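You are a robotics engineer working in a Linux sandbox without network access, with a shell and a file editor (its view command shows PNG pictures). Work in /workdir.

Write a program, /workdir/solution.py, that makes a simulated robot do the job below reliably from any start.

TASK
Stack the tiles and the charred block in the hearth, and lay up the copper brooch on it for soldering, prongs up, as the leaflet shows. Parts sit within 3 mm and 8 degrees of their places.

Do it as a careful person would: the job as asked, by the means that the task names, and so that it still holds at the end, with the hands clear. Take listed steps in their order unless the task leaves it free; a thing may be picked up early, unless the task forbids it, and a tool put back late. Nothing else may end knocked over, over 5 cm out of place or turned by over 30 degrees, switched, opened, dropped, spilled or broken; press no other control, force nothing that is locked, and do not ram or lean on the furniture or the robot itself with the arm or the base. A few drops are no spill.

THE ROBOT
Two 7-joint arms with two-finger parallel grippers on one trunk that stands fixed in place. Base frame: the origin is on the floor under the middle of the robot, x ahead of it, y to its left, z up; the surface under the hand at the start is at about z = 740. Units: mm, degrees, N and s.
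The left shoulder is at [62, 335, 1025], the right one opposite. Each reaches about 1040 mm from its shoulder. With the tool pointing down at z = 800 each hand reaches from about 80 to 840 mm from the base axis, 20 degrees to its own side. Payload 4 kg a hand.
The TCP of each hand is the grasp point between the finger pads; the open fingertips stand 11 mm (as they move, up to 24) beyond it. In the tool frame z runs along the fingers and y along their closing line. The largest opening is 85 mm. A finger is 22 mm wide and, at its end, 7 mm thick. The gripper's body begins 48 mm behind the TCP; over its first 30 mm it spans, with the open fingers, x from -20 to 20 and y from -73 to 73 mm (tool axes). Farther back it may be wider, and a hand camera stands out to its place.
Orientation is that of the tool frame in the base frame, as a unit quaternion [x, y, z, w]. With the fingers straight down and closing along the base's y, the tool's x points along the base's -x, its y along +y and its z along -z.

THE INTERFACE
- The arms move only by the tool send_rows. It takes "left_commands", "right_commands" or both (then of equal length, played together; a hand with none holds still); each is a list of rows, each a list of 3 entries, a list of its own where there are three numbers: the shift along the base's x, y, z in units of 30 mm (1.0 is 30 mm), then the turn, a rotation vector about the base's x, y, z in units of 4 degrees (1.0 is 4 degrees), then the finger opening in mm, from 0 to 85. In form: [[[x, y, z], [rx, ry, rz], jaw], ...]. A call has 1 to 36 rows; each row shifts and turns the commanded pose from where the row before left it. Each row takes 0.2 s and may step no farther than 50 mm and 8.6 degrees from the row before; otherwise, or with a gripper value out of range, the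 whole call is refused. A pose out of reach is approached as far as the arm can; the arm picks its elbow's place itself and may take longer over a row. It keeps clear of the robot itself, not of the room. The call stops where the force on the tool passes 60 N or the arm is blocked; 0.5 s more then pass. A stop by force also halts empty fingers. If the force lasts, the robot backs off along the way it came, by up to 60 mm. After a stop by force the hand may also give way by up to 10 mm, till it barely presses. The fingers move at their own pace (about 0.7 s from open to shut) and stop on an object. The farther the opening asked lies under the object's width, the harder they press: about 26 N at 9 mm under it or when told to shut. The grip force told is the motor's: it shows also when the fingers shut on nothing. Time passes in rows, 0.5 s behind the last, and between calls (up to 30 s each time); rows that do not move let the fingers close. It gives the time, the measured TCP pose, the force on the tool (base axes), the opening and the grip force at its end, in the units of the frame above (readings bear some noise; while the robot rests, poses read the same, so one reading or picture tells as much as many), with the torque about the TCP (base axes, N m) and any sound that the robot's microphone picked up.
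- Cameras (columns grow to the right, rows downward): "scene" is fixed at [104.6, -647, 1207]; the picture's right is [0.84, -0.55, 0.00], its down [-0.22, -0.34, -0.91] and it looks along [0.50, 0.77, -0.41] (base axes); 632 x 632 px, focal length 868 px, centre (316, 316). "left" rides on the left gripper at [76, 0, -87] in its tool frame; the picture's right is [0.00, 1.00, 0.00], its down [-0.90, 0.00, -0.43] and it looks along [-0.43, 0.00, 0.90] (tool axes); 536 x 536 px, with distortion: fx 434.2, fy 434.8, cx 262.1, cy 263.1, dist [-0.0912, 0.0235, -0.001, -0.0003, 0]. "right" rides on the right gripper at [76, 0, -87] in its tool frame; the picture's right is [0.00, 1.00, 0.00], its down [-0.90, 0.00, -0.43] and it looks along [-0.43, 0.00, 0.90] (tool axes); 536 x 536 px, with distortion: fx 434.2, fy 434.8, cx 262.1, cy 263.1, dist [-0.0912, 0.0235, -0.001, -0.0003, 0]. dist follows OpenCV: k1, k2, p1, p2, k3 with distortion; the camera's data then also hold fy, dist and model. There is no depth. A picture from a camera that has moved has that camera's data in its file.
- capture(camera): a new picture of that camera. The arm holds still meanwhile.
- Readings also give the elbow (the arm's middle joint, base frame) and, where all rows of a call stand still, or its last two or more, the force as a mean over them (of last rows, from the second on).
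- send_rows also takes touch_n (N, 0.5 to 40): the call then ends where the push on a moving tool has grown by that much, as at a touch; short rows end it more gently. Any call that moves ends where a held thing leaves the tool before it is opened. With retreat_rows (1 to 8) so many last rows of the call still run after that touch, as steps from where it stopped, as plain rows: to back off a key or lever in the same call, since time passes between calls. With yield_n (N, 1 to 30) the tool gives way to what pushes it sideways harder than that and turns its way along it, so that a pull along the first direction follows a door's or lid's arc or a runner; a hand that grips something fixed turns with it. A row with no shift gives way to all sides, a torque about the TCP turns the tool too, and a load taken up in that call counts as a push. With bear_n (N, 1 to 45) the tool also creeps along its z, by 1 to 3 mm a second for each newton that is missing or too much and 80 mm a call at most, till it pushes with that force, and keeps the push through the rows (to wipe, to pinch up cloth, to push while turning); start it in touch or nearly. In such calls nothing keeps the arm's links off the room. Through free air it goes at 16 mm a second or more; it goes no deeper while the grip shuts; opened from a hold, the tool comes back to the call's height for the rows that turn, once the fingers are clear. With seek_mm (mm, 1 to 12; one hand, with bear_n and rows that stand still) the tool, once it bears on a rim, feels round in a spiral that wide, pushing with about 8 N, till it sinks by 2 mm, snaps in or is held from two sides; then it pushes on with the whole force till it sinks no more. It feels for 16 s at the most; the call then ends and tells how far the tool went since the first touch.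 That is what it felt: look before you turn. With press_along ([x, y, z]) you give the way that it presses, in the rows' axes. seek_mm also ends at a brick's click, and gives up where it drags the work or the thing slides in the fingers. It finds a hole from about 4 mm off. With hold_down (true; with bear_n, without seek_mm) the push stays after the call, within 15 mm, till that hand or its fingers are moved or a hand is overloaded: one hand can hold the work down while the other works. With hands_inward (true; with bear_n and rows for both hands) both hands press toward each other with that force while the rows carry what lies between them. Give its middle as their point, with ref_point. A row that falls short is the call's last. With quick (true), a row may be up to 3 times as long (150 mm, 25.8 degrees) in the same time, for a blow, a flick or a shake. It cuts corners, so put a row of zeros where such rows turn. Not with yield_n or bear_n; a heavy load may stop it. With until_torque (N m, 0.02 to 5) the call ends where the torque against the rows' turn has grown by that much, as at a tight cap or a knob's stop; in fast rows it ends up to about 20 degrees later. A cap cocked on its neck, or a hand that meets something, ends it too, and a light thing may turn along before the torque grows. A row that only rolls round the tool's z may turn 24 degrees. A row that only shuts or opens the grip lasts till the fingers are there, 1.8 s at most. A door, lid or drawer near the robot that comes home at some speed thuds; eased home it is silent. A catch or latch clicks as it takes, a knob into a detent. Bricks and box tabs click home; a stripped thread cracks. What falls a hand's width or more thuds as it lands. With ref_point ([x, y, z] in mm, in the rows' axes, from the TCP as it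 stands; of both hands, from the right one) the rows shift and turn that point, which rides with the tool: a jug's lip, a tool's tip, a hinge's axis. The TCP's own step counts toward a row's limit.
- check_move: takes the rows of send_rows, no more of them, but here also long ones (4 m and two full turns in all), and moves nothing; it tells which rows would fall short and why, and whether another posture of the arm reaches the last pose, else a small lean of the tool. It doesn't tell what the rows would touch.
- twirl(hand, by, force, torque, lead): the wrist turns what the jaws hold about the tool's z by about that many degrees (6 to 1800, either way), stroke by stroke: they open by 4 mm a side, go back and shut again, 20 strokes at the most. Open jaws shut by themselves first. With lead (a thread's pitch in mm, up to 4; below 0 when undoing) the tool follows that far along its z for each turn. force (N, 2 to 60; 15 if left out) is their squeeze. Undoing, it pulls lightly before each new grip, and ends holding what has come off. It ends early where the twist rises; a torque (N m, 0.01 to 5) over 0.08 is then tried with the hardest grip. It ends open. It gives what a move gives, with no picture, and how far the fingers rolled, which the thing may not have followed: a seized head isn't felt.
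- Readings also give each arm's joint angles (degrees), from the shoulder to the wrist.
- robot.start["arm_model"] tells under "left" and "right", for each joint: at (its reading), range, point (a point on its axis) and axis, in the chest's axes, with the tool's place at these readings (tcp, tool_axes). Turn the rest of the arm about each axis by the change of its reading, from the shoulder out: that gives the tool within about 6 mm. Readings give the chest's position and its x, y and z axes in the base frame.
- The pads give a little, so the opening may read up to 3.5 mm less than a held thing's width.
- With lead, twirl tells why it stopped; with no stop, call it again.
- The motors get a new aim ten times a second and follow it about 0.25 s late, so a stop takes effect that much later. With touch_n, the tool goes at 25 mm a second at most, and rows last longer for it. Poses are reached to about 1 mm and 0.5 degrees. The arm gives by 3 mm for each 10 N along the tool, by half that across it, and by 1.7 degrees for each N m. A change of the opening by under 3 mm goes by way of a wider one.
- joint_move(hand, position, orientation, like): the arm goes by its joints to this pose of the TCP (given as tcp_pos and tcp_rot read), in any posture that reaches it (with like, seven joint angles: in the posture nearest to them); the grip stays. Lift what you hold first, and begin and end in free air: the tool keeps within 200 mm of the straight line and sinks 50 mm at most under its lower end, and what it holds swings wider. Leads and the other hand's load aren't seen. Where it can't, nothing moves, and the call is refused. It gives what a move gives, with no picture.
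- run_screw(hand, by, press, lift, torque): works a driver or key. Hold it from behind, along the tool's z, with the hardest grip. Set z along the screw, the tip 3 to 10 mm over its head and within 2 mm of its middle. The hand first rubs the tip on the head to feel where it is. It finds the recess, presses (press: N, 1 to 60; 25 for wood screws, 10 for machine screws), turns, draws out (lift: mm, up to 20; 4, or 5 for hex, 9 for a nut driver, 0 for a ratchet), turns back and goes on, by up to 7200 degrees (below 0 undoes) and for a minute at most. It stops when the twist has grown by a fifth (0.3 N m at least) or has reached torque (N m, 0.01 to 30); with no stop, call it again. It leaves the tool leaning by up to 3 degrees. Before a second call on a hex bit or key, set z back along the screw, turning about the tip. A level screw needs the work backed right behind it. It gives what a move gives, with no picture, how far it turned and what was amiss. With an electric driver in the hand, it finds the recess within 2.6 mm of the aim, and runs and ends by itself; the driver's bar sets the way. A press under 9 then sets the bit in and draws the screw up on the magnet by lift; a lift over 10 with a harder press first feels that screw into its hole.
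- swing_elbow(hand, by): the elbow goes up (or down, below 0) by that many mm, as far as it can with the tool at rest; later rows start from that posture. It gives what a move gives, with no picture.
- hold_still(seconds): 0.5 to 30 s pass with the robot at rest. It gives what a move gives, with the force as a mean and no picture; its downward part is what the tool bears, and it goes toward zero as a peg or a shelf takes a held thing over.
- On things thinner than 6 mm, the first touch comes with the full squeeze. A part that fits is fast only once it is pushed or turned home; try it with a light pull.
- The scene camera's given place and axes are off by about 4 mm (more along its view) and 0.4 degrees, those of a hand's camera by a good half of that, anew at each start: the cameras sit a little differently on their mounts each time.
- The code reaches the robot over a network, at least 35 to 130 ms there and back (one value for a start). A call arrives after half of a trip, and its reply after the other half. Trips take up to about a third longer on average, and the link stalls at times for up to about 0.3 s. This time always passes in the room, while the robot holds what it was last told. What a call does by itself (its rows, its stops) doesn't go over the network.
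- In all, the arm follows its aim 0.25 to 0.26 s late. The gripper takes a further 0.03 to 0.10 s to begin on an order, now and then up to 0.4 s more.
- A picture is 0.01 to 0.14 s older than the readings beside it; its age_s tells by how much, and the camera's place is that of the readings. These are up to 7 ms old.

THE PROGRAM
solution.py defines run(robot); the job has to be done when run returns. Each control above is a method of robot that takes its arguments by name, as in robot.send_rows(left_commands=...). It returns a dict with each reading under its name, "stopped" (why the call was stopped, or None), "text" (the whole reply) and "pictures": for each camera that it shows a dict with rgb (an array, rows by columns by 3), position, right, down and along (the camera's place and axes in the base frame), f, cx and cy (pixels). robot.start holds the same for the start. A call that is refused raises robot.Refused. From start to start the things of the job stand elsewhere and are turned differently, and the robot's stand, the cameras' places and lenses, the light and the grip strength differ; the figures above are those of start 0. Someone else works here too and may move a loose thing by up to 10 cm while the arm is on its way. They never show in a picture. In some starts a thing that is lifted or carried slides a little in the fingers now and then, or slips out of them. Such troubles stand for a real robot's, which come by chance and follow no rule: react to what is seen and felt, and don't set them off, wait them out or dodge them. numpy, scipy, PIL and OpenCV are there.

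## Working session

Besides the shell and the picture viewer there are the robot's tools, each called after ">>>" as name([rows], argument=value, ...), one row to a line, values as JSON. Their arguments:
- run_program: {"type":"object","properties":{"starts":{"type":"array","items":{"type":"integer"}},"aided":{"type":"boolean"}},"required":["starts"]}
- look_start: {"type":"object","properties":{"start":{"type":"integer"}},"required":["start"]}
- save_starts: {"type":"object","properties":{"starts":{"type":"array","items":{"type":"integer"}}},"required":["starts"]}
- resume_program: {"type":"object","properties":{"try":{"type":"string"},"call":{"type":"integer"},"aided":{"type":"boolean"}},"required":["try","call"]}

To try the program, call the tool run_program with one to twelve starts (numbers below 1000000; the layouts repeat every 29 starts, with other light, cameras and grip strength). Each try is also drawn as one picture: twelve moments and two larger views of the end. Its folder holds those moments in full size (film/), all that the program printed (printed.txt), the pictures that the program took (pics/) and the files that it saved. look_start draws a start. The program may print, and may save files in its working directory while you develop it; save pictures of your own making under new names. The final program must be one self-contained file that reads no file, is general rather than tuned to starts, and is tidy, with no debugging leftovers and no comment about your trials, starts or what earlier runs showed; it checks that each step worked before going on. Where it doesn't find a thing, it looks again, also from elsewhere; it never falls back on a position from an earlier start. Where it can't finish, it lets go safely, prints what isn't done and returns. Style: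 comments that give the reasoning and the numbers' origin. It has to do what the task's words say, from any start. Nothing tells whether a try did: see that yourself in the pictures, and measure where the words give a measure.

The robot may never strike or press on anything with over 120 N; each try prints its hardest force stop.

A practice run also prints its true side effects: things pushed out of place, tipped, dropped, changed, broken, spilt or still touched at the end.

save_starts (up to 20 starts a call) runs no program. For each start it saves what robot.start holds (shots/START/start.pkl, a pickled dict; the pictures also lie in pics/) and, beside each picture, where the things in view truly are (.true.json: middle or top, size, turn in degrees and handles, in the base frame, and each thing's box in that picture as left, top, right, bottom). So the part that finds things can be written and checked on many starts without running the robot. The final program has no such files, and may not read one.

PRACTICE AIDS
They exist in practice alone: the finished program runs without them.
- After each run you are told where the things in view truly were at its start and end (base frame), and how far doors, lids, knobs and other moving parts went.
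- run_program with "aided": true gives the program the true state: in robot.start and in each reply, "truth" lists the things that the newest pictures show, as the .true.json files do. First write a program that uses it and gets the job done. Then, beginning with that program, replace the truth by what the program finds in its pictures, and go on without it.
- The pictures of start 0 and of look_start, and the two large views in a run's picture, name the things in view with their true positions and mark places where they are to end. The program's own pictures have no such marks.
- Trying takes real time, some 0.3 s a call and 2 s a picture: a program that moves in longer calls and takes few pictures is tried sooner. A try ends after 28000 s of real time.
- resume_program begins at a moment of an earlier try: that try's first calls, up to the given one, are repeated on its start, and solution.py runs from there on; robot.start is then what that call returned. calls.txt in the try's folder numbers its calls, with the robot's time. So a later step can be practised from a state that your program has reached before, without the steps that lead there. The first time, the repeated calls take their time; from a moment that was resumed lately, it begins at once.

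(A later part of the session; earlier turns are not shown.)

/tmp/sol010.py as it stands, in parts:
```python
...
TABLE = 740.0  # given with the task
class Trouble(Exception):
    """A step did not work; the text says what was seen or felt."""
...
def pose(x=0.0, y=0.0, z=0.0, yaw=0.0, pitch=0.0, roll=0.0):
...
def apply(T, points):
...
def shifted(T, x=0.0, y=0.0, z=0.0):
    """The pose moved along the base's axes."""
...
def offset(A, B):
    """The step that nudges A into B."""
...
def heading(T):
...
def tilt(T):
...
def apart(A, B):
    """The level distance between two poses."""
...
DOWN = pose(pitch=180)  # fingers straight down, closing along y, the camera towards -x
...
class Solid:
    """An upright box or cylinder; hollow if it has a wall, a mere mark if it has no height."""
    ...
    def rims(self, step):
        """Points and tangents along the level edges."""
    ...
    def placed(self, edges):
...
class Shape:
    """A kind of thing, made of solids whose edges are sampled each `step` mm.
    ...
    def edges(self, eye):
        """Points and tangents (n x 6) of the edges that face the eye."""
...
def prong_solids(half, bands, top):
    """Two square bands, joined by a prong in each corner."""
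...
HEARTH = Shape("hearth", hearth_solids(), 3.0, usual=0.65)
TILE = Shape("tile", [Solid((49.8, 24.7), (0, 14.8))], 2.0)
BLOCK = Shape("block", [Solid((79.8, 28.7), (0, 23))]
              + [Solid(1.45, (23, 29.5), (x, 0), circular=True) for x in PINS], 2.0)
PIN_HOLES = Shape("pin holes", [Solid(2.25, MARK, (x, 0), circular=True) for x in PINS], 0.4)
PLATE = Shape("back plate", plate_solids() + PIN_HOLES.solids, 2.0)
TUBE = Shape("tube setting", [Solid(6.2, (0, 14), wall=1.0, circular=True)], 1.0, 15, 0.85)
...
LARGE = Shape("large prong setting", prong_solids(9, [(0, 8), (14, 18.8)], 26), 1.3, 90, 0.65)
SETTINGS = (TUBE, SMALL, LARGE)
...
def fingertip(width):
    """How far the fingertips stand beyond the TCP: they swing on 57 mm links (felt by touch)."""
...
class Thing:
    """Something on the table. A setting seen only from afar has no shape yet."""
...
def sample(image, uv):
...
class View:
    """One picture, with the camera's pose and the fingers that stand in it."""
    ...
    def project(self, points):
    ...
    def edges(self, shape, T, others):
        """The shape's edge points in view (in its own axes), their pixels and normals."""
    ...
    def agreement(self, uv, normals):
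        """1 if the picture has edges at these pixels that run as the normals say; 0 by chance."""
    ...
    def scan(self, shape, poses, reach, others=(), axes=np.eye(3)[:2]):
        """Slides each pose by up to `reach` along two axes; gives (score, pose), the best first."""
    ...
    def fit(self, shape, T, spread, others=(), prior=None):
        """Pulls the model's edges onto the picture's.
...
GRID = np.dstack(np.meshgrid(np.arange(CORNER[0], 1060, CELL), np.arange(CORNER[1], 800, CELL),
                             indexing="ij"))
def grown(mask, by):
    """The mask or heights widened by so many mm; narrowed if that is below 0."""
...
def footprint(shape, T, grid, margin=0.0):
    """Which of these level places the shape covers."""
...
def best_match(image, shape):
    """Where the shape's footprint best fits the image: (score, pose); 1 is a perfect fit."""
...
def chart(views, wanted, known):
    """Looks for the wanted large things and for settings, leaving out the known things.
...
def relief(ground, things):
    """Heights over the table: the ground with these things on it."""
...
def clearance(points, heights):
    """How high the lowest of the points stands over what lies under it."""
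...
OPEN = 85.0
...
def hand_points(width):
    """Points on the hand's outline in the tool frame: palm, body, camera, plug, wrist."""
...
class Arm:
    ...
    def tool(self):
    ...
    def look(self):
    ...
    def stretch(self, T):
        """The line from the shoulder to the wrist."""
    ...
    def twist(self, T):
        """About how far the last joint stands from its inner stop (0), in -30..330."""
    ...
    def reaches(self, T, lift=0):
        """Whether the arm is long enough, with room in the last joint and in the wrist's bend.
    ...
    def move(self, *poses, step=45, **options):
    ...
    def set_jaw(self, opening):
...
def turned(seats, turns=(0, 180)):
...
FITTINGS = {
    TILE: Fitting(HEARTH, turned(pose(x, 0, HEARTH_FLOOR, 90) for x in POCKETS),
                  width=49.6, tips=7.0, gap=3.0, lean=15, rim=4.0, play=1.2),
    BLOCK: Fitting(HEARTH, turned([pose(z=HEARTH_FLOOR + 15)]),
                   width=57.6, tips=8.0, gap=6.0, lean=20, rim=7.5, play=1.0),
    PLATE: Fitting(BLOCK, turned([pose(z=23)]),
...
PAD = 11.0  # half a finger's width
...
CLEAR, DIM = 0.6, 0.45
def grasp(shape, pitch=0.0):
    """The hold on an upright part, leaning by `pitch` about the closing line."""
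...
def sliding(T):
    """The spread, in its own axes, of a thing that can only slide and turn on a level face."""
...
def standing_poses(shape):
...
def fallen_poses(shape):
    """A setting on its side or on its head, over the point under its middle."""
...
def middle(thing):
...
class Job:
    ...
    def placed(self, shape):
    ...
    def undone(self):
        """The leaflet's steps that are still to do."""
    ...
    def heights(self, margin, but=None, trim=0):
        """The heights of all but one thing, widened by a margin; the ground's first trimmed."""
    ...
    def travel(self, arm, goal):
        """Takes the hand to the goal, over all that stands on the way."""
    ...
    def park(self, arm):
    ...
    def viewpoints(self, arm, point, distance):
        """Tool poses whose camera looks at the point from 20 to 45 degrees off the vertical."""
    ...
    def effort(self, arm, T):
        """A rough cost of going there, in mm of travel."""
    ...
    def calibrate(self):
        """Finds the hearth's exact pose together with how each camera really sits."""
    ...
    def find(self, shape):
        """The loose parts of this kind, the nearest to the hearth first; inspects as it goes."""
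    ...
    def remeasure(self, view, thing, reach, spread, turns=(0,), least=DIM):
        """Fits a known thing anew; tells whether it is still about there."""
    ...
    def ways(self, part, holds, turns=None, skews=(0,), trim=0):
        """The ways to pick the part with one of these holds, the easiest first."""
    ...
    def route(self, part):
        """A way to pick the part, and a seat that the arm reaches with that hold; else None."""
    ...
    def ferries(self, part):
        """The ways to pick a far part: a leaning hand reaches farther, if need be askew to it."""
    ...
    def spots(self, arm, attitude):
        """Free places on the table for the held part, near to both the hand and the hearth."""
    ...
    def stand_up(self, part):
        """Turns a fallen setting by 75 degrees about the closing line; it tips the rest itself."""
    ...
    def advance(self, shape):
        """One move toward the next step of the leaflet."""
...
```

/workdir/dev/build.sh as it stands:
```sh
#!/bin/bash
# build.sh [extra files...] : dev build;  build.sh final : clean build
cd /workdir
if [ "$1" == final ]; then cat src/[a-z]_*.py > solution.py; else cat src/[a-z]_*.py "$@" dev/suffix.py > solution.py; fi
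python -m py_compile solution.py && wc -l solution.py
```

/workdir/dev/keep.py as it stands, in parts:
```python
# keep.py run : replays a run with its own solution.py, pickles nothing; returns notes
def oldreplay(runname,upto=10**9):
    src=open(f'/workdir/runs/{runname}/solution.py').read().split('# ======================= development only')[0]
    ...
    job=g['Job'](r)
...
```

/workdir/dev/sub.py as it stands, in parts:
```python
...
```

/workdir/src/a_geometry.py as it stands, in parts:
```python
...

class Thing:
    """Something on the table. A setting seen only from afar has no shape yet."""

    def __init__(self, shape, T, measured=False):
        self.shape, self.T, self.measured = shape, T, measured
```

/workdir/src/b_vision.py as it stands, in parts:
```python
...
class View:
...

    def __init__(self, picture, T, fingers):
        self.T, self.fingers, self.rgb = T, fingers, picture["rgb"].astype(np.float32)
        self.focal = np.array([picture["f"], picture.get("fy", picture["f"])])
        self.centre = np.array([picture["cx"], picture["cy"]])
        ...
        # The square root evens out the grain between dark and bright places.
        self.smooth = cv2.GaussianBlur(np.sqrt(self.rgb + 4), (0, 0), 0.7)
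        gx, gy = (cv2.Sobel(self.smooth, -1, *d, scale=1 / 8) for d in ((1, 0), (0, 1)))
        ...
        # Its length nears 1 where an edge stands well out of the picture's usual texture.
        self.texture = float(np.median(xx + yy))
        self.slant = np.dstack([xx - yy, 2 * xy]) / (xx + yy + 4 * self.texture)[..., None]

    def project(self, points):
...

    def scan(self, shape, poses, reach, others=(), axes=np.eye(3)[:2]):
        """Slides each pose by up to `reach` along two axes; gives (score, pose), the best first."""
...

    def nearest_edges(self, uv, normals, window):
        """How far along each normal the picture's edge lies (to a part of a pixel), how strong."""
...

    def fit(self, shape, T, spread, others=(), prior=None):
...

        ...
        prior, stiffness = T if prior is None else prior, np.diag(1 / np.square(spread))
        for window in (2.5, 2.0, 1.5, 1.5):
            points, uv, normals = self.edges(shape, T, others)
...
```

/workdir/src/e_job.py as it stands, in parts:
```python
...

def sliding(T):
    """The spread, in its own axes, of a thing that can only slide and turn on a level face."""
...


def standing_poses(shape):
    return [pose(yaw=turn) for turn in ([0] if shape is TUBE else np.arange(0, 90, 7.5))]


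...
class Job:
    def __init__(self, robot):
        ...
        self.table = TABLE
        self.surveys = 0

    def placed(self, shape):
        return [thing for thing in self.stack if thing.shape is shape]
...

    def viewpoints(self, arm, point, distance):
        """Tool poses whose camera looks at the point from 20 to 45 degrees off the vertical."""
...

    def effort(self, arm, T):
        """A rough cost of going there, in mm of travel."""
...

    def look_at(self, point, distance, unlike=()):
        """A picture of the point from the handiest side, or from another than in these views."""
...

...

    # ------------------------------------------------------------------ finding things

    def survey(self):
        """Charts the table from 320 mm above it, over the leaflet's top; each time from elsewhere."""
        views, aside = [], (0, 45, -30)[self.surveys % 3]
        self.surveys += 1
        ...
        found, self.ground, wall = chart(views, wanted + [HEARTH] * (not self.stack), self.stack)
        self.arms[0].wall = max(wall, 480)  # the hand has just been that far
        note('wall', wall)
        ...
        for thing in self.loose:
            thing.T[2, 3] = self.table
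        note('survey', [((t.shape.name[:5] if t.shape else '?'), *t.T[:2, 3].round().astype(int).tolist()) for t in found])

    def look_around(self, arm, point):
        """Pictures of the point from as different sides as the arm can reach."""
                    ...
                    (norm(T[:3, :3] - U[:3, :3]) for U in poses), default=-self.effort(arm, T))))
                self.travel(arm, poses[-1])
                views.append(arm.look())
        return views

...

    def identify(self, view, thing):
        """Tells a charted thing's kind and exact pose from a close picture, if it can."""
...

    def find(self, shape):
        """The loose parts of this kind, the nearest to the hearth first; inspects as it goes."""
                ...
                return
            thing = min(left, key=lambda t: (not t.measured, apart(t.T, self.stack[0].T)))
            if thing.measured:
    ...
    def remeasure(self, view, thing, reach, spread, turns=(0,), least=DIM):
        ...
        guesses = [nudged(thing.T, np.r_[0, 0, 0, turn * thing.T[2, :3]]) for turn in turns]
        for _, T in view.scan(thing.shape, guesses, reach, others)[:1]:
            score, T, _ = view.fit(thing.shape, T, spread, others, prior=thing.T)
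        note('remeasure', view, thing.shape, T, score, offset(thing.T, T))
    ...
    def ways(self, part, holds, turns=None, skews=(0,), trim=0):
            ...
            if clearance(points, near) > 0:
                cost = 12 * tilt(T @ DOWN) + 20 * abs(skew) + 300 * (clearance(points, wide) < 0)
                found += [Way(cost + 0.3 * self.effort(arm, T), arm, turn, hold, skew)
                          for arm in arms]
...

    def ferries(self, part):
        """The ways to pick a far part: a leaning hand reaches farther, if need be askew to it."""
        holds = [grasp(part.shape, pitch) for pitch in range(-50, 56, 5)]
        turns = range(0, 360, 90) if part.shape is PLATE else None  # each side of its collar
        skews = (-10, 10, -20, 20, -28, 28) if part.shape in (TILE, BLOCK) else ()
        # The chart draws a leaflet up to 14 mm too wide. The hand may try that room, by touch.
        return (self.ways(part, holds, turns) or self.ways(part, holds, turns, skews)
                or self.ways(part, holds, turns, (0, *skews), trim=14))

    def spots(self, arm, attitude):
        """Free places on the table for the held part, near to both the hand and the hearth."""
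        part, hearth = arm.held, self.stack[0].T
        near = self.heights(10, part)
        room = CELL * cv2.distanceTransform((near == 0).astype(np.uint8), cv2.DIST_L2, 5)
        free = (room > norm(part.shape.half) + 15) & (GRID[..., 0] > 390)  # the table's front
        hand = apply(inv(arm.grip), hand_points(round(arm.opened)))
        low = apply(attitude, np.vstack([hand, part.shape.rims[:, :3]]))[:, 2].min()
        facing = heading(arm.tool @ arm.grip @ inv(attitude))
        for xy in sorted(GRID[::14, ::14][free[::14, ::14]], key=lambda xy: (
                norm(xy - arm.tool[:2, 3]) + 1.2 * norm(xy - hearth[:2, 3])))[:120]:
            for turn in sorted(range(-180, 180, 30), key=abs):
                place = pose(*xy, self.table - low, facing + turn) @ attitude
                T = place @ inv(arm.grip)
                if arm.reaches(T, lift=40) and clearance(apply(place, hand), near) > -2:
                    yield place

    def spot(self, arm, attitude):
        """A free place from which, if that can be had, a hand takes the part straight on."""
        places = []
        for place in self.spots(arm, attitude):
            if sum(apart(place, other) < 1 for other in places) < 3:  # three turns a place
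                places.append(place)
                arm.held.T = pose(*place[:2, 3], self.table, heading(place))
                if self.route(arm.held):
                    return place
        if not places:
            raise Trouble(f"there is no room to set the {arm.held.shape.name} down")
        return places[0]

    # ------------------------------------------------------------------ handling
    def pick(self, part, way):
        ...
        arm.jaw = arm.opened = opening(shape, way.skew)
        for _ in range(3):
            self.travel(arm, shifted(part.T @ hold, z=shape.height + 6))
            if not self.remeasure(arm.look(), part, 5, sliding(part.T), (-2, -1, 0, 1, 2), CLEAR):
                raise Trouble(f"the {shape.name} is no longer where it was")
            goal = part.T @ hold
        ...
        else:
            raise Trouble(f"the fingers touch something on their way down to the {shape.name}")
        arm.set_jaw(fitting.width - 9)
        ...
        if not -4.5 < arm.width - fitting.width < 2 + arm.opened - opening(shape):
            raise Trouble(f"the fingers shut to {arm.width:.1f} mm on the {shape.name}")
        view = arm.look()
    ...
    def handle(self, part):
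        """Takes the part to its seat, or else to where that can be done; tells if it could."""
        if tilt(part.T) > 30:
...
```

```bash
cd /workdir; cat > /tmp/t.py <<'E'
exec(open('/workdir/dev/lib.py').read())
N,job,g=oldreplay('010_start18',430)
part=[t for t in job.loose if t.shape and t.shape.name.startswith('small')][0]
print(part.T.round(2)); shape=part.shape; F=g['FITTINGS']
reserve = g['middle'](part)[2] - apply(part.T, shape.rims[:, :3])[:, 2].min() - 1.8
for turn, lean in itertools.product(range(0, 360, 90), (-35, -28, 40, 45, 50)):
    T = part.T @ pose(yaw=turn)
    frame = pose(*g['middle'](part), np.degrees(np.arctan2(-T[0, 1], T[1, 1])))
    attitude = pose(pitch=-75 * np.sign(lean)) @ inv(frame) @ T
    rise = attitude[2, 2] - T[2, 2]
    if abs(T[2, 1]) > 0.2 or rise < 0.5: continue
    angle = np.radians(lean)
    inward = min(PAD, (reserve - 1.5 * np.cos(angle)) / abs(np.sin(angle)))
    hold = inv(T) @ frame @ pose(pitch=lean) @ DOWN @ pose(np.sign(lean) * (PAD - inward), 0, 1.5 - fingertip(12))
    U=T@hold; pts=apply(U,hand_points(21)); h=job.heights(3,part)
    print(turn,lean,'inward %.1f'%inward,'clear %.1f'%clearance(pts,h),'flat %.1f'%clearance(pts,h*0),[(round(norm(a.stretch(U))),round(a.twist(U)),bool(a.reaches(U,35))) for a in job.arms])
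ims=[overlay(v,[(sh,T)],300) for n,tag,v,sh,T,s in N if n>=411 and sh.name.startswith('small')]
cv2.imwrite('view/c.png',np.hstack(ims))
E
timeout 400 python /tmp/t.py | tail -12
```

```text
Looking again, since the left hand was stopped in row 8 (left hand): the held thing left the tool.
Looking again, since the right hand was stopped in row 2 (right hand): the held thing left the tool.
Looking again, since neither hand can get at the small prong setting.
[[  0.    -0.61   0.79 646.65]
 [ -0.     0.79   0.61  22.63]
 [ -1.    -0.     0.   746.67]
 [  0.     0.     0.     1.  ]]
0 40 inward 4.7 clear -11.1 flat 2.7 [(778, 57, False), (902, -6, False)]
0 45 inward 4.4 clear -9.6 flat 2.7 [(793, 57, False), (924, -6, False)]
0 50 inward 4.2 clear -12.2 flat 2.6 [(807, 57, False), (945, -6, False)]
180 -35 inward 5.2 clear -8.6 flat 2.7 [(764, 237, False), (879, 174, False)]
180 -28 inward 6.1 clear -6.9 flat 2.7 [(744, 238, False), (845, 174, False)]
```

View /workdir/view/c.png

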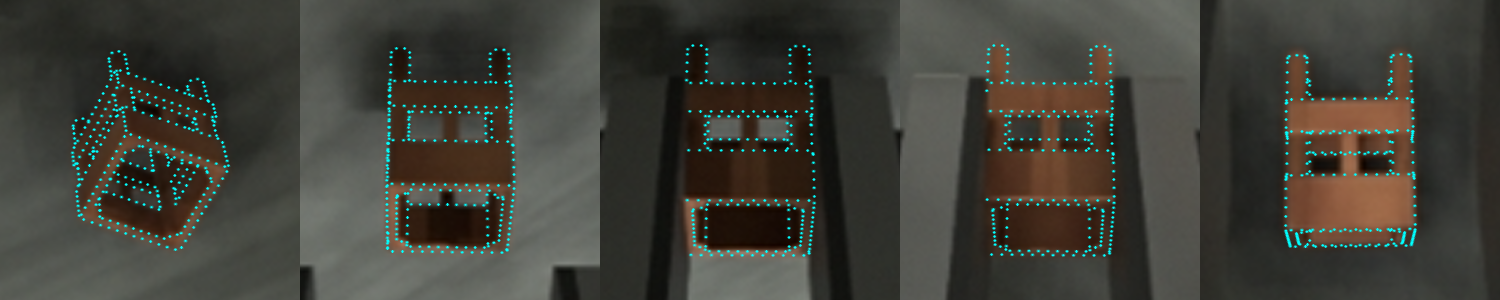

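```bash
cd /workdir; cat > /tmp/t.py <<'E'
exec(open('/workdir/dev/lib.py').read())
import copy
recs=[]
for r in ('010_start9','010_start19','010_start2'):
    N,job,g=oldreplay(r)
    for n,tag,v,sh,T,s in N:
        if 'prong' in sh.name and s>.6 and tag in('identify','grip'):
            w=View.__new__(View); w.__dict__.update(v.__dict__); w.fingers=Thing(Shape('f',[Solid(x.half,x.z,x.frame[:2,3]) for x in v.fingers.shape.solids],30),v.fingers.T)
            recs.append((tag,w,sh.name[:5],T,s))
def mk(half,bands,top,r,inset,circ,step):
    S=prong_solids(half,bands,top)
    if r: S+=[Solid(r if circ else (0.46,r),(bands[0][1],bands[1][0]),(pose(yaw=a)@pose(half-inset))[:2,3],a,circular=circ) for a in range(0,360,90)]
    return Shape('x',S,step,90,1.0)
for name,args,step in (('small',(6,[(0,5.1),(9.2,12.3)],16.6),1.0),('large',(9,[(0,8),(14,18.8)],26),1.3)):
    for r,inset,circ in ((0,0,0),(.6,.46,0),(.8,.46,0),(1,.46,0),(.6,.6,1),(.8,.6,1),(.8,.9,1),(1,.9,1)):
        sh=mk(*args,r,inset,circ,step)
        print(name,r,inset,circ,[round(np.mean([v.fit(sh,T,sliding(T)*.2)[0] for tag,v,k,T,s in recs[::2] if k==name and tag==t]),3) for t in('identify','grip')])
ims=[overlay(v,[(LARGE,T)],300,col=(0,0,0))[:] for tag,v,k,T,s in recs if k=='large' and tag=='identify'][:3]
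cv2.imwrite('view/c.png',np.hstack(ims))
E
timeout 560 python /tmp/t.py | tail -16
```

```text
small 0 0 0 [np.float64(0.53), np.float64(0.463)]
small 0.6 0.46 0 [np.float64(0.506), np.float64(0.467)]
small 0.8 0.46 0 [np.float64(0.501), np.float64(0.449)]
small 1 0.46 0 [np.float64(0.49), np.float64(0.419)]
small 0.6 0.6 1 [np.float64(0.495), np.float64(0.463)]
small 0.8 0.6 1 [np.float64(0.488), np.float64(0.451)]
small 0.8 0.9 1 [np.float64(0.494), np.float64(0.45)]
small 1 0.9 1 [np.float64(0.49), np.float64(0.424)]
large 0 0 0 [np.float64(0.616), np.float64(0.548)]
large 0.6 0.46 0 [np.float64(0.577), np.float64(0.545)]
large 0.8 0.46 0 [np.float64(0.569), np.float64(0.528)]
large 1 0.46 0 [np.float64(0.563), np.float64(0.507)]
large 0.6 0.6 1 [np.float64(0.573), np.float64(0.53)]
large 0.8 0.6 1 [np.float64(0.572), np.float64(0.532)]
large 0.8 0.9 1 [np.float64(0.571), np.float64(0.522)]
large 1 0.9 1 [np.float64(0.564), np.float64(0.507)]
```

View /workdir/view/c.png

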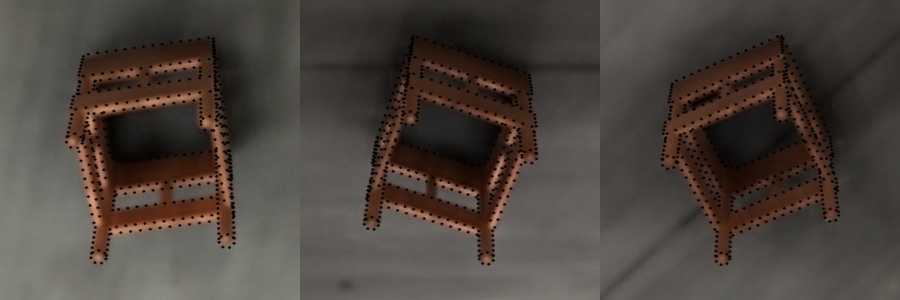

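```bash
cd /workdir; cp -r src /tmp/src_010; cat > /tmp/ed.py <<'E'
exec(open('/workdir/dev/sub.py').read())
# ---------------- geometry
between('a','class Thing:','        self.shape, self.T, self.measured = shape, T, measured\n','''class Thing:
    """Something on the table. A setting seen only from afar has no shape yet."""

    def __init__(self, shape, T, measured=False, propped=False):
''')
sub('a','''        self.shape, self.T, self.measured = shape, T, measured
''','''        self.shape, self.T, self.measured = shape, T, measured
        self.propped = propped  # it has dropped onto other things
        self.seat = None        # once in place: its pose on what bears it
''')
# ---------------- vision
sub('b','''    def __init__(self, picture, T, fingers):
        self.T, self.fingers, self.rgb = T, fingers, picture["rgb"].astype(np.float32)
''','''    def __init__(self, picture, T, fingers, blur=0.7):
        self.picture, self.T, self.fingers, self.blur = picture, T, fingers, blur
        self.rgb = picture["rgb"].astype(np.float32)
''')
sub('b','(0, 0), 0.7)','(0, 0), blur)')
sub('b','''        self.texture = float(np.median(xx + yy))
        self.slant = np.dstack([xx - yy, 2 * xy]) / (xx + yy + 4 * self.texture)[..., None]
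''','''        self.slant = np.dstack([xx - yy, 2 * xy]) / (xx + yy + 4 * np.median(xx + yy))[..., None]

    def blurred(self):
        """The same view with broad edges, which a rougher guess still meets."""
        return View(self.picture, self.T, self.fingers, blur=2.0)

    def changes(self, before, point):
        """How much each pixel differs from an earlier view of the point from the same place."""
        level = point + 80 * np.array([(1, 1, 0), (1, -1, 0), (-1, -1, 0), (-1, 1, 0)])
        warp = cv2.getPerspectiveTransform(*(np.float32(v.project(level)) for v in (before, self)))
        ratio = np.log(self.smooth / cv2.warpPerspective(
            before.smooth, warp, self.rgb.shape[1::-1], borderMode=cv2.BORDER_REPLICATE))
        return norm(ratio - np.median(ratio, axis=(0, 1)), axis=2)
''')
between('b','    def scan(self','    def nearest_edges','''    def scan(self, shape, poses, reach, others=(), axes=np.eye(3)[:2], pull=0.0):
        """Slides each pose by up to `reach` along two axes; gives (score, pose), the best first.

        Each mm costs `pull`, so that a shadow's edge does not win over the expected one.
        """
        found = []
        for T in poses:
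            points, uv, normals = self.edges(shape, T, others)
            if len(points) < 20:
                continue
            few = slice(None, None, 1 + len(points) // 400)
            points, uv, normals = apply(T, points[few]), uv[few], normals[few]
            slope = np.stack([self.project(points + axis) - uv for axis in axes])
            width = 1.5 * self.blur / norm(slope, axis=2).mean(1)  # of an edge's ridge, in mm
            best = np.zeros(2)
            for counts, stride in ((np.ceil(reach / width), width), ((2, 2), width / 3)):
                grid = best + stride * np.array(list(itertools.product(
                    *(np.arange(-count, count + 1) for count in counts))))
                scores = self.agreement(uv + np.tensordot(grid, slope, 1), normals) / shape.usual
                scores -= pull * norm(grid, axis=1)
                best = grid[scores.argmax()]
            found.append((scores.max(), shifted(T, *best @ axes)))
        return sorted(found, key=lambda f: -f[0])

''')
sub('b','for window in (2.5, 2.0, 1.5, 1.5):','for window in np.round(self.blur * np.array([7, 6, 4, 4])) / 2:')
# ---------------- job
between('e','def sliding(T):','def standing_poses','''def upward(T):
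    """That axis of the pose which points up the most."""
    axis = T[:3, abs(T[2, :3]).argmax()]
    return axis * np.sign(axis[2])


def settled(shape, T, level):
    """How a part that is let go in this pose comes to rest on a level face."""
    swing = np.cross(upward(T), (0, 0, 1))
    T = T.copy()
    T[:3, :3] = Rotation.from_rotvec(swing / np.sinc(np.arcsin(norm(swing)) / np.pi)).apply(
        T[:3, :3].T).T
    return shifted(T, z=level - apply(T, shape.rims[:, :3])[:, 2].min())


def sliding(T):
    """The spread, in its own axes, of a thing that can only slide and turn on a level face."""
    vertical = abs(T[2, :3]) > 0.7
    return np.r_[np.where(vertical, 0.15, 3), np.where(vertical, 5, 0.1)]


FREE = np.repeat((4.0, 5.0), 3)  # the spread of a thing that leans on others


def fallen(thing):
    return thing.shape in SETTINGS and tilt(thing.T) > 30


''')
sub('e','''        self.surveys = 0
''','''        self.surveys = 0
        self.overview = None  # the arm, its pose and its view of the hearth after the last step
''')
between('e','    def viewpoints(','    def effort(','''    def viewpoints(self, arm, point, distance, pitches=(0, -10, -20, 45, 55)):
        """Tool poses whose camera looks at the point; as a rule 20 to 45 degrees off the vertical."""
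        heights, found = self.heights(16), []
        for pitch, yaw in itertools.product(pitches, range(0, 360, 15)):
            turn = pose(yaw=yaw, pitch=pitch) @ DOWN
            camera = turn @ arm.mount
            T = shifted(turn, *point - distance * camera[:3, 2] - camera[:3, 3])
            if arm.reaches(T) and clearance(apply(T, hand_points(OPEN)), heights) > 20:
                found.append(T)
        return found

''')
between('e','    def look_at(','    # ------------------------------------------------------------------ finding','''    def look_from(self, arm, T):
        arm.jaw = OPEN
        self.travel(arm, T)
        return arm.look()

    def look_at(self, point, distance, unlike=()):
        """A picture of the point from the handiest side, or from another than in these views."""
        def cost(arm, T):
            along = (T @ arm.mount)[:3, 2]
            return self.effort(arm, T) - 1500 * min(
                [0.6] + [norm(along - view.T[:3, 2]) for view in unlike])

        choices = [(arm, T) for arm in self.arms for T in self.viewpoints(arm, point, distance)]
        return self.look_from(*min(choices, key=lambda choice: cost(*choice))) if choices else None

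''')
between('e','        views, aside = [], (0, 45, -30)','        self.arms[0].wall','''        strays = self.strays() if self.overview else []
        views, aside = [], (0, 45, -30)[self.surveys % 3]
        self.surveys += 1
        for arm in sorted(self.arms, key=lambda arm: arm is not self.busy):
            for x, y, yaw in ((430, 110, 5), (600, 110, 10), (600, 330, 35), (430, 330, 35)):
                views.append(self.look_from(arm, pose(x, (y + aside) * arm.side, TABLE + 320,
                                                      (yaw + aside / 6) * arm.side) @ DOWN))
        self.busy = None  # both hands now stand high and apart
        wanted = [shape for shape in self.undone()[len(strays):] if shape not in SETTINGS]
        found, self.ground, wall = chart(views, wanted + [HEARTH] * (not self.stack),
                                         self.stack + strays)
''')
sub('e','''            thing.T[2, 3] = self.table
        note('survey',''','''            thing.T[2, 3] = self.table
        self.loose += strays
        note('survey',''')
sub('e','''    def look_around(self, arm, point):''','''    def strays(self):
        """The part that is in work, if it has dropped onto the hearth: the view has changed there."""
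        arm, T, before = self.overview
        view, shape, hearth = self.look_from(arm, T), self.undone()[0], self.stack[0].T
        levels = relief(np.zeros_like(self.ground), self.stack)
        points = np.dstack([GRID, self.table + levels + shape.height / 2])
        change = sample(view.changes(before, self.stack[-1].T[:3, 3]), view.project(points))
        changed = grown(grown(change > 0.1, 4), -4).astype(np.float32)
        changed *= footprint(HEARTH, hearth, GRID, 2 * norm(shape.half) + 8)
        note('strays', view, None, None, 0)
        while True:
            score, T = best_match(changed, shape)
            note('stray', score, None if T is None else np.r_[T[:2, 3], heading(T)])
            if score < 0.35:
                return []
            under = footprint(shape, T, GRID, 3)
            if (under & footprint(HEARTH, hearth, GRID)).any():
                T[2, 3] = self.table + np.median(levels[under])
                return [Thing(shape, T, measured=shape in SETTINGS, propped=True)]
            changed[under] = 0  # a change on the table, which the chart will show

    def look_around(self, arm, point):''')
sub('e','''                self.travel(arm, poses[-1])
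                views.append(arm.look())''','''                views.append(self.look_from(arm, poses[-1]))''')
between('e','    def identify(self','    def find(self','''    def tumbled(self, view, thing):
        """Fits of a large part that may lean on other things, as (score, pose)."""
        shape, others, rough = thing.shape, self.others(thing), view.blurred()
        heights, guesses = self.heights(0, thing), []
        turns = range(0, 45 if shape is PLATE else 20, 4)
        pitches = range(-30, 31, 10) if shape is PLATE else range(-14, 15, 7)
        for turn, pitch, roll in itertools.product(turns, pitches, range(-30, 31, 10)):
            for T in turned([thing.T], {-turn, turn}):
                T = T @ pose(pitch=pitch, roll=roll)
                guesses.append(shifted(T, z=-clearance(apply(T, shape.rims[:, :3]), heights)))
        best = [rough.fit(shape, T, FREE, others)[1]
                for _, T in rough.scan(shape, guesses, 16, others)[:12]]
        return [view.fit(shape, T, FREE, others)[:2] for T in best]

    def identify(self, view, thing):
        """Tells a charted thing's kind and exact pose from a close picture, if it can."""
        others = self.others(thing)

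        def matches(shape, poses):
            # The chart is good to about a tenth of a thing's length.
            reach, origin = max(8, shape.half[0] / 4.5), pose(*thing.T[:2, 3], self.table, heading(thing.T))
            best = view.scan(shape, [origin @ T for T in poses], reach, others)[:2]
            return [(*view.fit(shape, T, sliding(T), others)[:2], shape, False) for _, T in best]

        if thing.shape:
            turns = range(0, 90, 2) if thing.shape is PLATE else np.arange(-9, 9.1, 0.75)
            found = matches(thing.shape, [pose(yaw=turn) for turn in turns])
            if all(match[0] < 0.85 for match in found):
                # With three more freedoms any fit scores a little higher.
                found += [(score - 0.05, T, thing.shape, True) for score, T in self.tumbled(view, thing)]
        else:
            found = [match for shape in SETTINGS for match in matches(shape, standing_poses(shape))]
            if all(match[0] < 0.95 for match in found):
                found += [match for shape in SETTINGS for match in matches(shape, fallen_poses(shape))]
        score, T, shape, propped = max(found, key=lambda match: match[0], default=(0,) * 4)
        note('identify', view, shape, T, score, [(f[2].name[:3], round(f[0], 2)) for f in found][::2], 'TILT %.0f' % tilt(T) if shape and tilt(T) > 1 else '', 'PROPPED' * propped)
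        if score < CLEAR:
            return False
        if shape is PLATE and not propped:  # only its two holes tell one quarter turn from the next
            holes = view.scan(PIN_HOLES, turned([T], (0, 90)), 0.4, [Thing(PLATE, T)])
            note('holes', [round(float(h[0]), 2) for h in holes])
            if not holes or holes[0][0] < CLEAR:
                return False
            T = T @ pose(yaw=offset(T, holes[0][1])[5])
        thing.shape, thing.T, thing.measured, thing.propped = shape, T, True, propped
        return True

    def inspect(self, thing):
        """Takes close looks at a charted thing, and at the settings that show beside it."""
        views = []
        while not thing.measured and len(views) < 2 + thing.propped:
            view = self.look_at(middle(thing), 160 if thing.shape in (None, PLATE) else 230, views)
            if not view:
                break
            views.append(view)
            self.identify(view, thing)
        if thing.propped and not thing.measured:
            raise Trouble(f"the dropped {thing.shape.name} could not be measured")
        if not thing.measured:  # whatever it is, it stays in the way
            self.loose.remove(thing)
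            self.ground = relief(self.ground, [thing])
            return
        for other in [other for other in self.loose if other.shape is None]:
            around = other.T[:3, 3] + 25 * np.r_[np.eye(3), -np.eye(3)[:2]]
            if thing.shape not in SETTINGS and footprint(thing.shape, thing.T, other.T[:2, 3], 5):
                self.loose.remove(other)  # the chart took an end of this part for a setting
            elif (norm(other.T[:3, 3] - view.T[:3, 3]) < 210
                  and view.shows(around, self.others()).all()):
                self.identify(view, other)

''')
sub('e','thing = min(left, key=lambda t: (not t.measured, apart(t.T, self.stack[0].T)))','thing = min(left, key=lambda t: (not t.propped, not t.measured, apart(t.T, self.stack[0].T)))')
sub('e','view.scan(thing.shape, guesses, reach, others)[:1]:\n            score, T, _ = view.fit(thing.shape','view.scan(thing.shape, guesses, reach, others, pull=0.03)[:1]:\n            score, T, _ = view.fit(thing.shape')
sub('e','''                cost = 12 * tilt(T @ DOWN) + 20 * abs(skew) + 300 * (clearance(points, wide) < 0)
''','''                cost = (12 * tilt(T @ DOWN) + 20 * abs(skew) + 5 * abs(hold[0, 3])
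                        + 300 * (clearance(points, wide) < 0))
''')
between('e','    def ferries(self, part):','    def spots(','''    def ferries(self, part):
        """The ways to pick an awkward part: a leaning hand reaches farther, if need be askew."""
        shape, long = part.shape, part.shape in (TILE, BLOCK)
        holds = [grasp(shape, pitch) for pitch in range(-50, 56, 5)]
        if part.propped and long:  # its middle may lie right beside something
            holds = [pose(x * shape.half[0], 0, z) @ grasp(shape, pitch) for pitch in (-25, 0, 25)
                     for x in (-0.5, -0.25, 0, 0.25, 0.5) for z in (0, 2.5)]
        turns = range(0, 360, 90) if shape is PLATE else None  # each side of its collar
        skews = (-10, 10, -20, 20, -28, 28) * long
        # The chart draws a leaflet up to 14 mm too wide. The hand may try that room, by touch.
        return (self.ways(part, holds, turns) or self.ways(part, holds, turns, skews)
                or self.ways(part, holds, turns, (0, *skews), trim=14))

    def rightings(self, part, swing=75):
        """Ways to pick a fallen setting, with its attitude after a swing about the closing line.

        The hand leans by over 30 degrees before and after; the part tips the last 15 by itself.
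        """
        shape, found = part.shape, []
        reserve = middle(part)[2] - apply(part.T, shape.rims[:, :3])[:, 2].min() - 1.8
        leans = (-35, -28, 40, 45, 50) if swing else (-30, -15, 1, 15, 30, 45)
        for turn, lean in itertools.product(range(0, 360, 90), leans):
            T = part.T @ pose(yaw=turn)
            frame = pose(*middle(part), np.degrees(np.arctan2(-T[0, 1], T[1, 1])))
            attitude = pose(pitch=-swing * np.sign(lean)) @ inv(frame) @ T
            rise = abs(attitude[2, 2]) if shape is TUBE else attitude[2, 2] - T[2, 2]
            if abs(T[2, 1]) > 0.2 or (swing and rise < 0.5):
                continue
            # The part's middle lies 1.5 mm within the pads' end, as far from their lower corner
            # as the table allows: then their other corner hangs least low after the swing.
            angle = np.radians(lean)
            inward = min(PAD, (reserve - 1.5 * np.cos(angle)) / abs(np.sin(angle)))
            hold = inv(T) @ frame @ pose(pitch=lean) @ DOWN @ pose(
                np.sign(lean) * (PAD - inward), 0, 1.5 - fingertip(FITTINGS[shape].width))
            found += [(way.cost - 15 * lean * bool(swing), way, attitude)
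                      for way in self.ways(part, [hold], [turn])]
        return [choice[1:] for choice in sorted(found, key=lambda choice: choice[0])]

''')
sub('e','''                arm.held.T = pose(*place[:2, 3], self.table, heading(place))
                if self.route(arm.held):
                    return place''','''                part.T = settled(part.shape, place, self.table)
                if self.rightings(part) if fallen(part) else self.route(part):
                    return place''')
sub('e','''        places = []
        for place in self.spots''','''        part, places = arm.held, []
        for place in self.spots''')
sub('e','if sum(apart(place, other) < 1 for other in places) < 3:  # three turns a place','if sum(apart(place, other) < 1 for other in places) < 3 or fallen(part):')
sub('e','no room to set the {arm.held.shape.name} down','no room to set the {part.shape.name} down')
between('e','''        for _ in range(3):
            self.travel(arm, shifted(part.T @ hold, z=shape.height + 6))''','''            note('at depth\'''','''        spread = FREE if part.propped else sliding(part.T)
        for _ in range(3):
            self.travel(arm, shifted(part.T @ hold, *(shape.height + 6) * upward(part.T)))
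            if not self.remeasure(arm.look(), part, 5, spread, (-2, -1, 0, 1, 2), CLEAR):
                raise Trouble(f"the {shape.name} is no longer where it was")
            goal = part.T @ hold
            stopped = arm.move(shifted(goal, *shape.height * upward(part.T)), goal, step=2, touch_n=2)
''')
sub('e','''        spread = np.maximum(0.6 * sliding(part.T), 0.25)
''','''        spread = np.maximum(0.6 * spread, 0.25)
''')
between('e','''        part.T = pose(*middle(part)[:2], self.table, heading(part.T))
        part.shape, part.measured''','    def seat(self','''        part.T = pose(*middle(part)[:2], self.table, heading(part.T))
        part.shape = None if part.shape in SETTINGS else part.shape
        part.measured = part.propped = False
        self.identify(arm.look(), part)

''')
sub('e','''        part.T = place
        self.remeasure(arm.look(), part, 2, (1, 1, 0.3, 0.3, 0.3, 2))
''','''        part.T, part.seat = place, seat
        self.review()
''')
between('e','    def stand_up(self, part):','    def advance(self','''    def in_seat(self, view, part):
        """Whether the picture shows the part within the 3 mm and 8 degrees that the task allows."""
        place = part.T = self.placed(FITTINGS[part.shape].parent)[0].T @ part.seat
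        shows = self.remeasure(view, part, 2, (1, 1, 0.3, 0.3, 0.3, 3), (-3, -1.5, 0, 1.5, 3))
        return shows and apart(place, part.T) < 3 and abs(offset(place, part.T)[5]) < 8

    def review(self):
        """Checks the work from straight above, and keeps that view in case a part drops on it."""
        point, distance = self.stack[-1].T[:3, 3] * (0, 0, 1), 215 if self.placed(PLATE) else 300
        point[:2] = self.stack[0].T[:2, 3]
        arm, T = min(((arm, T) for arm in self.arms  # the camera leans by 25 degrees on its mount
                      for T in self.viewpoints(arm, point, distance, (25, 15, 5))),
                     key=lambda choice: self.effort(*choice) - 20 * tilt(choice[1] @ DOWN))
        view = self.look_from(arm, T)
        note('REVIEW', arm.name)
        for part in self.stack[1:]:
            covered = any(FITTINGS[other.shape].parent is part.shape for other in self.stack[1:])
            if not (self.in_seat(view, part) or covered or part.shape is TILE and self.placed(BLOCK)):
                second = self.look_at(middle(part), 160 if part.shape in SETTINGS else 230)
                if not (second and self.in_seat(second, part)):
                    self.stack.remove(part)
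                    raise Trouble(f"the {part.shape.name} does not sit in its place")
        self.overview = arm, T, view

    def rescue(self, part):
        """Pinches a setting that lies anyhow on the hearth, and takes it to the table."""
        shape, heights, choices = part.shape, self.heights(2, part), []
        jaw = round(2 * norm([shape.half[0], shape.height / 2])) + 6  # its diagonal, and the error
        for yaw, lean, aside, rise in itertools.product(
                range(0, 360, 15), (0, -20, 20, 40), (0, -6, 6), (3, 5.5, 8)):
            T = part.T @ pose(z=rise + PAD * abs(np.sin(np.radians(lean))), yaw=yaw, pitch=lean)
            T = T @ DOWN @ pose(aside, 0, -fingertip(jaw))
            if clearance(apply(T, hand_points(jaw)), heights) > 1.5:
                choices += [(30 * rise + 8 * abs(lean) + 8 * abs(aside) + 0.2 * self.effort(arm, T), arm, T)
                            for arm in self.arms if arm.reaches(T, lift=35)]
        if not choices:
            return False
        _, arm, T = min(choices, key=lambda choice: choice[0])
        note('RESCUE', shape.name, part.T[:3, 3], offset(part.T, T @ pose(z=fingertip(jaw)) @ DOWN))
        arm.jaw = arm.opened = jaw
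        self.travel(arm, shifted(T, z=shape.height + 10))
        note('over', arm.look(), shape, part.T, 0)
        stopped = arm.move(T, step=1.5, touch_n=2)
        if stopped and arm.tool[2, 3] > T[2, 3] + 3:
            raise Trouble(f"the fingers touch something on their way down to the {shape.name}")
        arm.set_jaw(FITTINGS[shape].width - 9)
        note('closed', arm.width, offset(T, arm.tool))
        if arm.width < FITTINGS[shape].width - 4:
            raise Trouble(f"the fingers shut to {arm.width:.1f} mm on the {shape.name}")
        arm.held, arm.grip = part, inv(arm.tool) @ part.T
        self.set_down(arm)
        return True

    def handle(self, part):
        """Takes the part to its seat, or else to where that can be done; tells if it could."""
        if part.propped and part.shape in SETTINGS:
            return self.rescue(part)
        if fallen(part):
            choices = self.rightings(part) or self.rightings(part, swing=0)
        elif not part.propped and (route := self.route(part)):
            way, seat = route
            self.pick(part, way)
            self.seat(way.arm, seat)
            return True
        else:
            choices = [(way, np.eye(4)) for way in self.ferries(part)]
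        for way, attitude in choices[:1]:
            self.pick(part, way)
            self.set_down(way.arm, attitude)
        return bool(choices)

''')
sub('e','''            if self.handle(part):
                return
''','''            if self.handle(part):
                return
            if part.propped:  # it may lie in the others' way
                break
''')
sub('e','''                    self.calibrate()
''','''                    self.calibrate()
                    self.review()
''')
sub('e','''        if self.busy:
            self.park(self.busy)
        print("Not''','''        if self.busy:
            self.busy.move(shifted(self.busy.tool, z=60))
        print("Not''')
E
python /tmp/ed.py; cat > dev/drop.py <<'E'

# development only: let parts fall over the hearth, to practise the recovery
DROP = dict(rate=1.0, reach=(0, 120), shapes=None, table=0.15)
_seat = Job.seat
def _dropping_seat(self, arm, seat):
    if not hasattr(self, 'rng'):
        self.rng = np.random.default_rng(int(abs(self.stack[0].T[0, 3]) * 1000) % 100000); self.dropped = set()
    part = arm.held; step = len(self.undone())
    if step in self.dropped or (DROP['shapes'] and part.shape.name[:2] not in DROP['shapes']) or self.rng.random() > DROP['rate']:
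        return _seat(self, arm, seat)
    self.dropped.add(step)
    far = self.rng.uniform(*DROP['reach']) if self.rng.random() > DROP['table'] else 200
    if part.shape in SETTINGS and far < 200: far *= 0.75
    fitting = FITTINGS[part.shape]; place = self.placed(fitting.parent)[0].T @ seat
    rows0 = arm.rows
    def rows(poses, step):
        out = rows0(poses, step); p = arm.tool[:3, 3].copy(); off = (arm.tool @ arm.grip)[:3, 3] - p
        for k, row in enumerate(out):
            p += 30 * np.array(row[0])
            if k >= 2 and (norm((p + off - place[:3, 3])[:2]) < far + 25 or k == len(out) - 1): break
        out = out[:k + 3] + [[[0, 0, 0], [0, 0, 0], 0] for _ in range(2)]
        for row in out[k:]: row[2] = min(85, fitting.width + 14)
        arm.jaw = out[-1][2]
        return out
    arm.rows = rows
    note('TESTDROP', part.shape.name, round(far))
    try:
        self.travel(arm, shifted(place, z=fitting.rim + 24) @ inv(arm.grip))
    except Trouble:
        pass
    finally:
        del arm.rows
    raise Trouble('test drop')
Job.seat = _dropping_seat
E
dev/build.sh dev/note.py dev/drop.py; python -V; timeout 100 python dev/sim.py 1 18 5
```

```text
1549 solution.py
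Python 3.13.15
1 ok (tiL40s20) tiL tiL (blL20s20) blL baL tuL tuR15 tuL tuL5 smL15 smL smL15 smR15 laR15 | 726 114 1s
18 ok tiL tiL blL (baR30) baR15 tuR5 tuR5 tuL tuL smL smL smL smR5 laR10 | 725 143 1s
5 ok tiL tiL blL baR15 (tuR20) tuR15 tuR tuR (tuR0) tuL smL smL smR smR5 laR | 726 112 1s
```

```bash
cd /workdir; wc -l src/*.py; cat dev/build.sh; cat dev/drop.py; cat dev/note.py; ls runs | tail -20
```

```text
  275 src/a_geometry.py
  147 src/b_vision.py
  147 src/c_chart.py
  145 src/d_arm.py
  761 src/e_job.py
 1475 total
#!/bin/bash
# build.sh [extra files...] : dev build;  build.sh final : clean build
cd /workdir
if [ "$1" == final ]; then cat src/[a-z]_*.py > solution.py; else cat src/[a-z]_*.py "$@" dev/suffix.py > solution.py; fi
python -m py_compile solution.py && wc -l solution.py

# development only: let parts fall over the hearth, to practise the recovery
DROP = dict(rate=1.0, reach=(0, 120), shapes=None, table=0.15)
_seat = Job.seat
def _dropping_seat(self, arm, seat):
    if not hasattr(self, 'rng'):
        self.rng = np.random.default_rng(int(abs(self.stack[0].T[0, 3]) * 1000) % 100000); self.dropped = set()
    part = arm.held; step = len(self.undone())
    if step in self.dropped or (DROP['shapes'] and part.shape.name[:2] not in DROP['shapes']) or self.rng.random() > DROP['rate']:
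        return _seat(self, arm, seat)
    self.dropped.add(step)
    far = self.rng.uniform(*DROP['reach']) if self.rng.random() > DROP['table'] else 200
    if part.shape in SETTINGS and far < 200: far *= 0.75
    fitting = FITTINGS[part.shape]; place = self.placed(fitting.parent)[0].T @ seat
    rows0 = arm.rows
    def rows(poses, step):
        out = rows0(poses, step); p = arm.tool[:3, 3].copy(); off = (arm.tool @ arm.grip)[:3, 3] - p
        for k, row in enumerate(out):
            p += 30 * np.array(row[0])
            if k >= 2 and (norm((p + off - place[:3, 3])[:2]) < far + 25 or k == len(out) - 1): break
        out = out[:k + 3] + [[[0, 0, 0], [0, 0, 0], 0] for _ in range(2)]
        for row in out[k:]: row[2] = min(85, fitting.width + 14)
        arm.jaw = out[-1][2]
        return out
    arm.rows = rows
    note('TESTDROP', part.shape.name, round(far))
    try:
        self.travel(arm, shifted(place, z=fitting.rim + 24) @ inv(arm.grip))
    except Trouble:
        pass
    finally:
        del arm.rows
    raise Trouble('test drop')
Job.seat = _dropping_seat


NOTES = []
def note(tag, *args):
    log = globals().get('LOG'); n = (len(log.calls) if 'robot' in vars(log) else log.n) if log else 0
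    out = []
    if args and isinstance(args[0], View):
        view, shape, T, score = args[:4]
        if globals().get('KEEP') and shape: NOTES.append((n, tag, view, shape, T, score))
        if shape: out = [shape.name[:5], np.r_[T[:3, 3], heading(T)].round(2), 's=%.2f' % score]
        args = args[4:]
    if not globals().get('QUIET'): print('%3d' % n, tag, *out, *[a.round(2) if isinstance(a, np.ndarray) else a for a in args], file=globals().get('NOTEFILE'))
006_start0
007_start1
007_start13
007_start18
007_start19
008_start0
009_start0
009_start1
009_start13
009_start19
010_start1
010_start18
010_start19
010_start2
010_start22
010_start28
010_start3
010_start5
010_start8
010_start9
```

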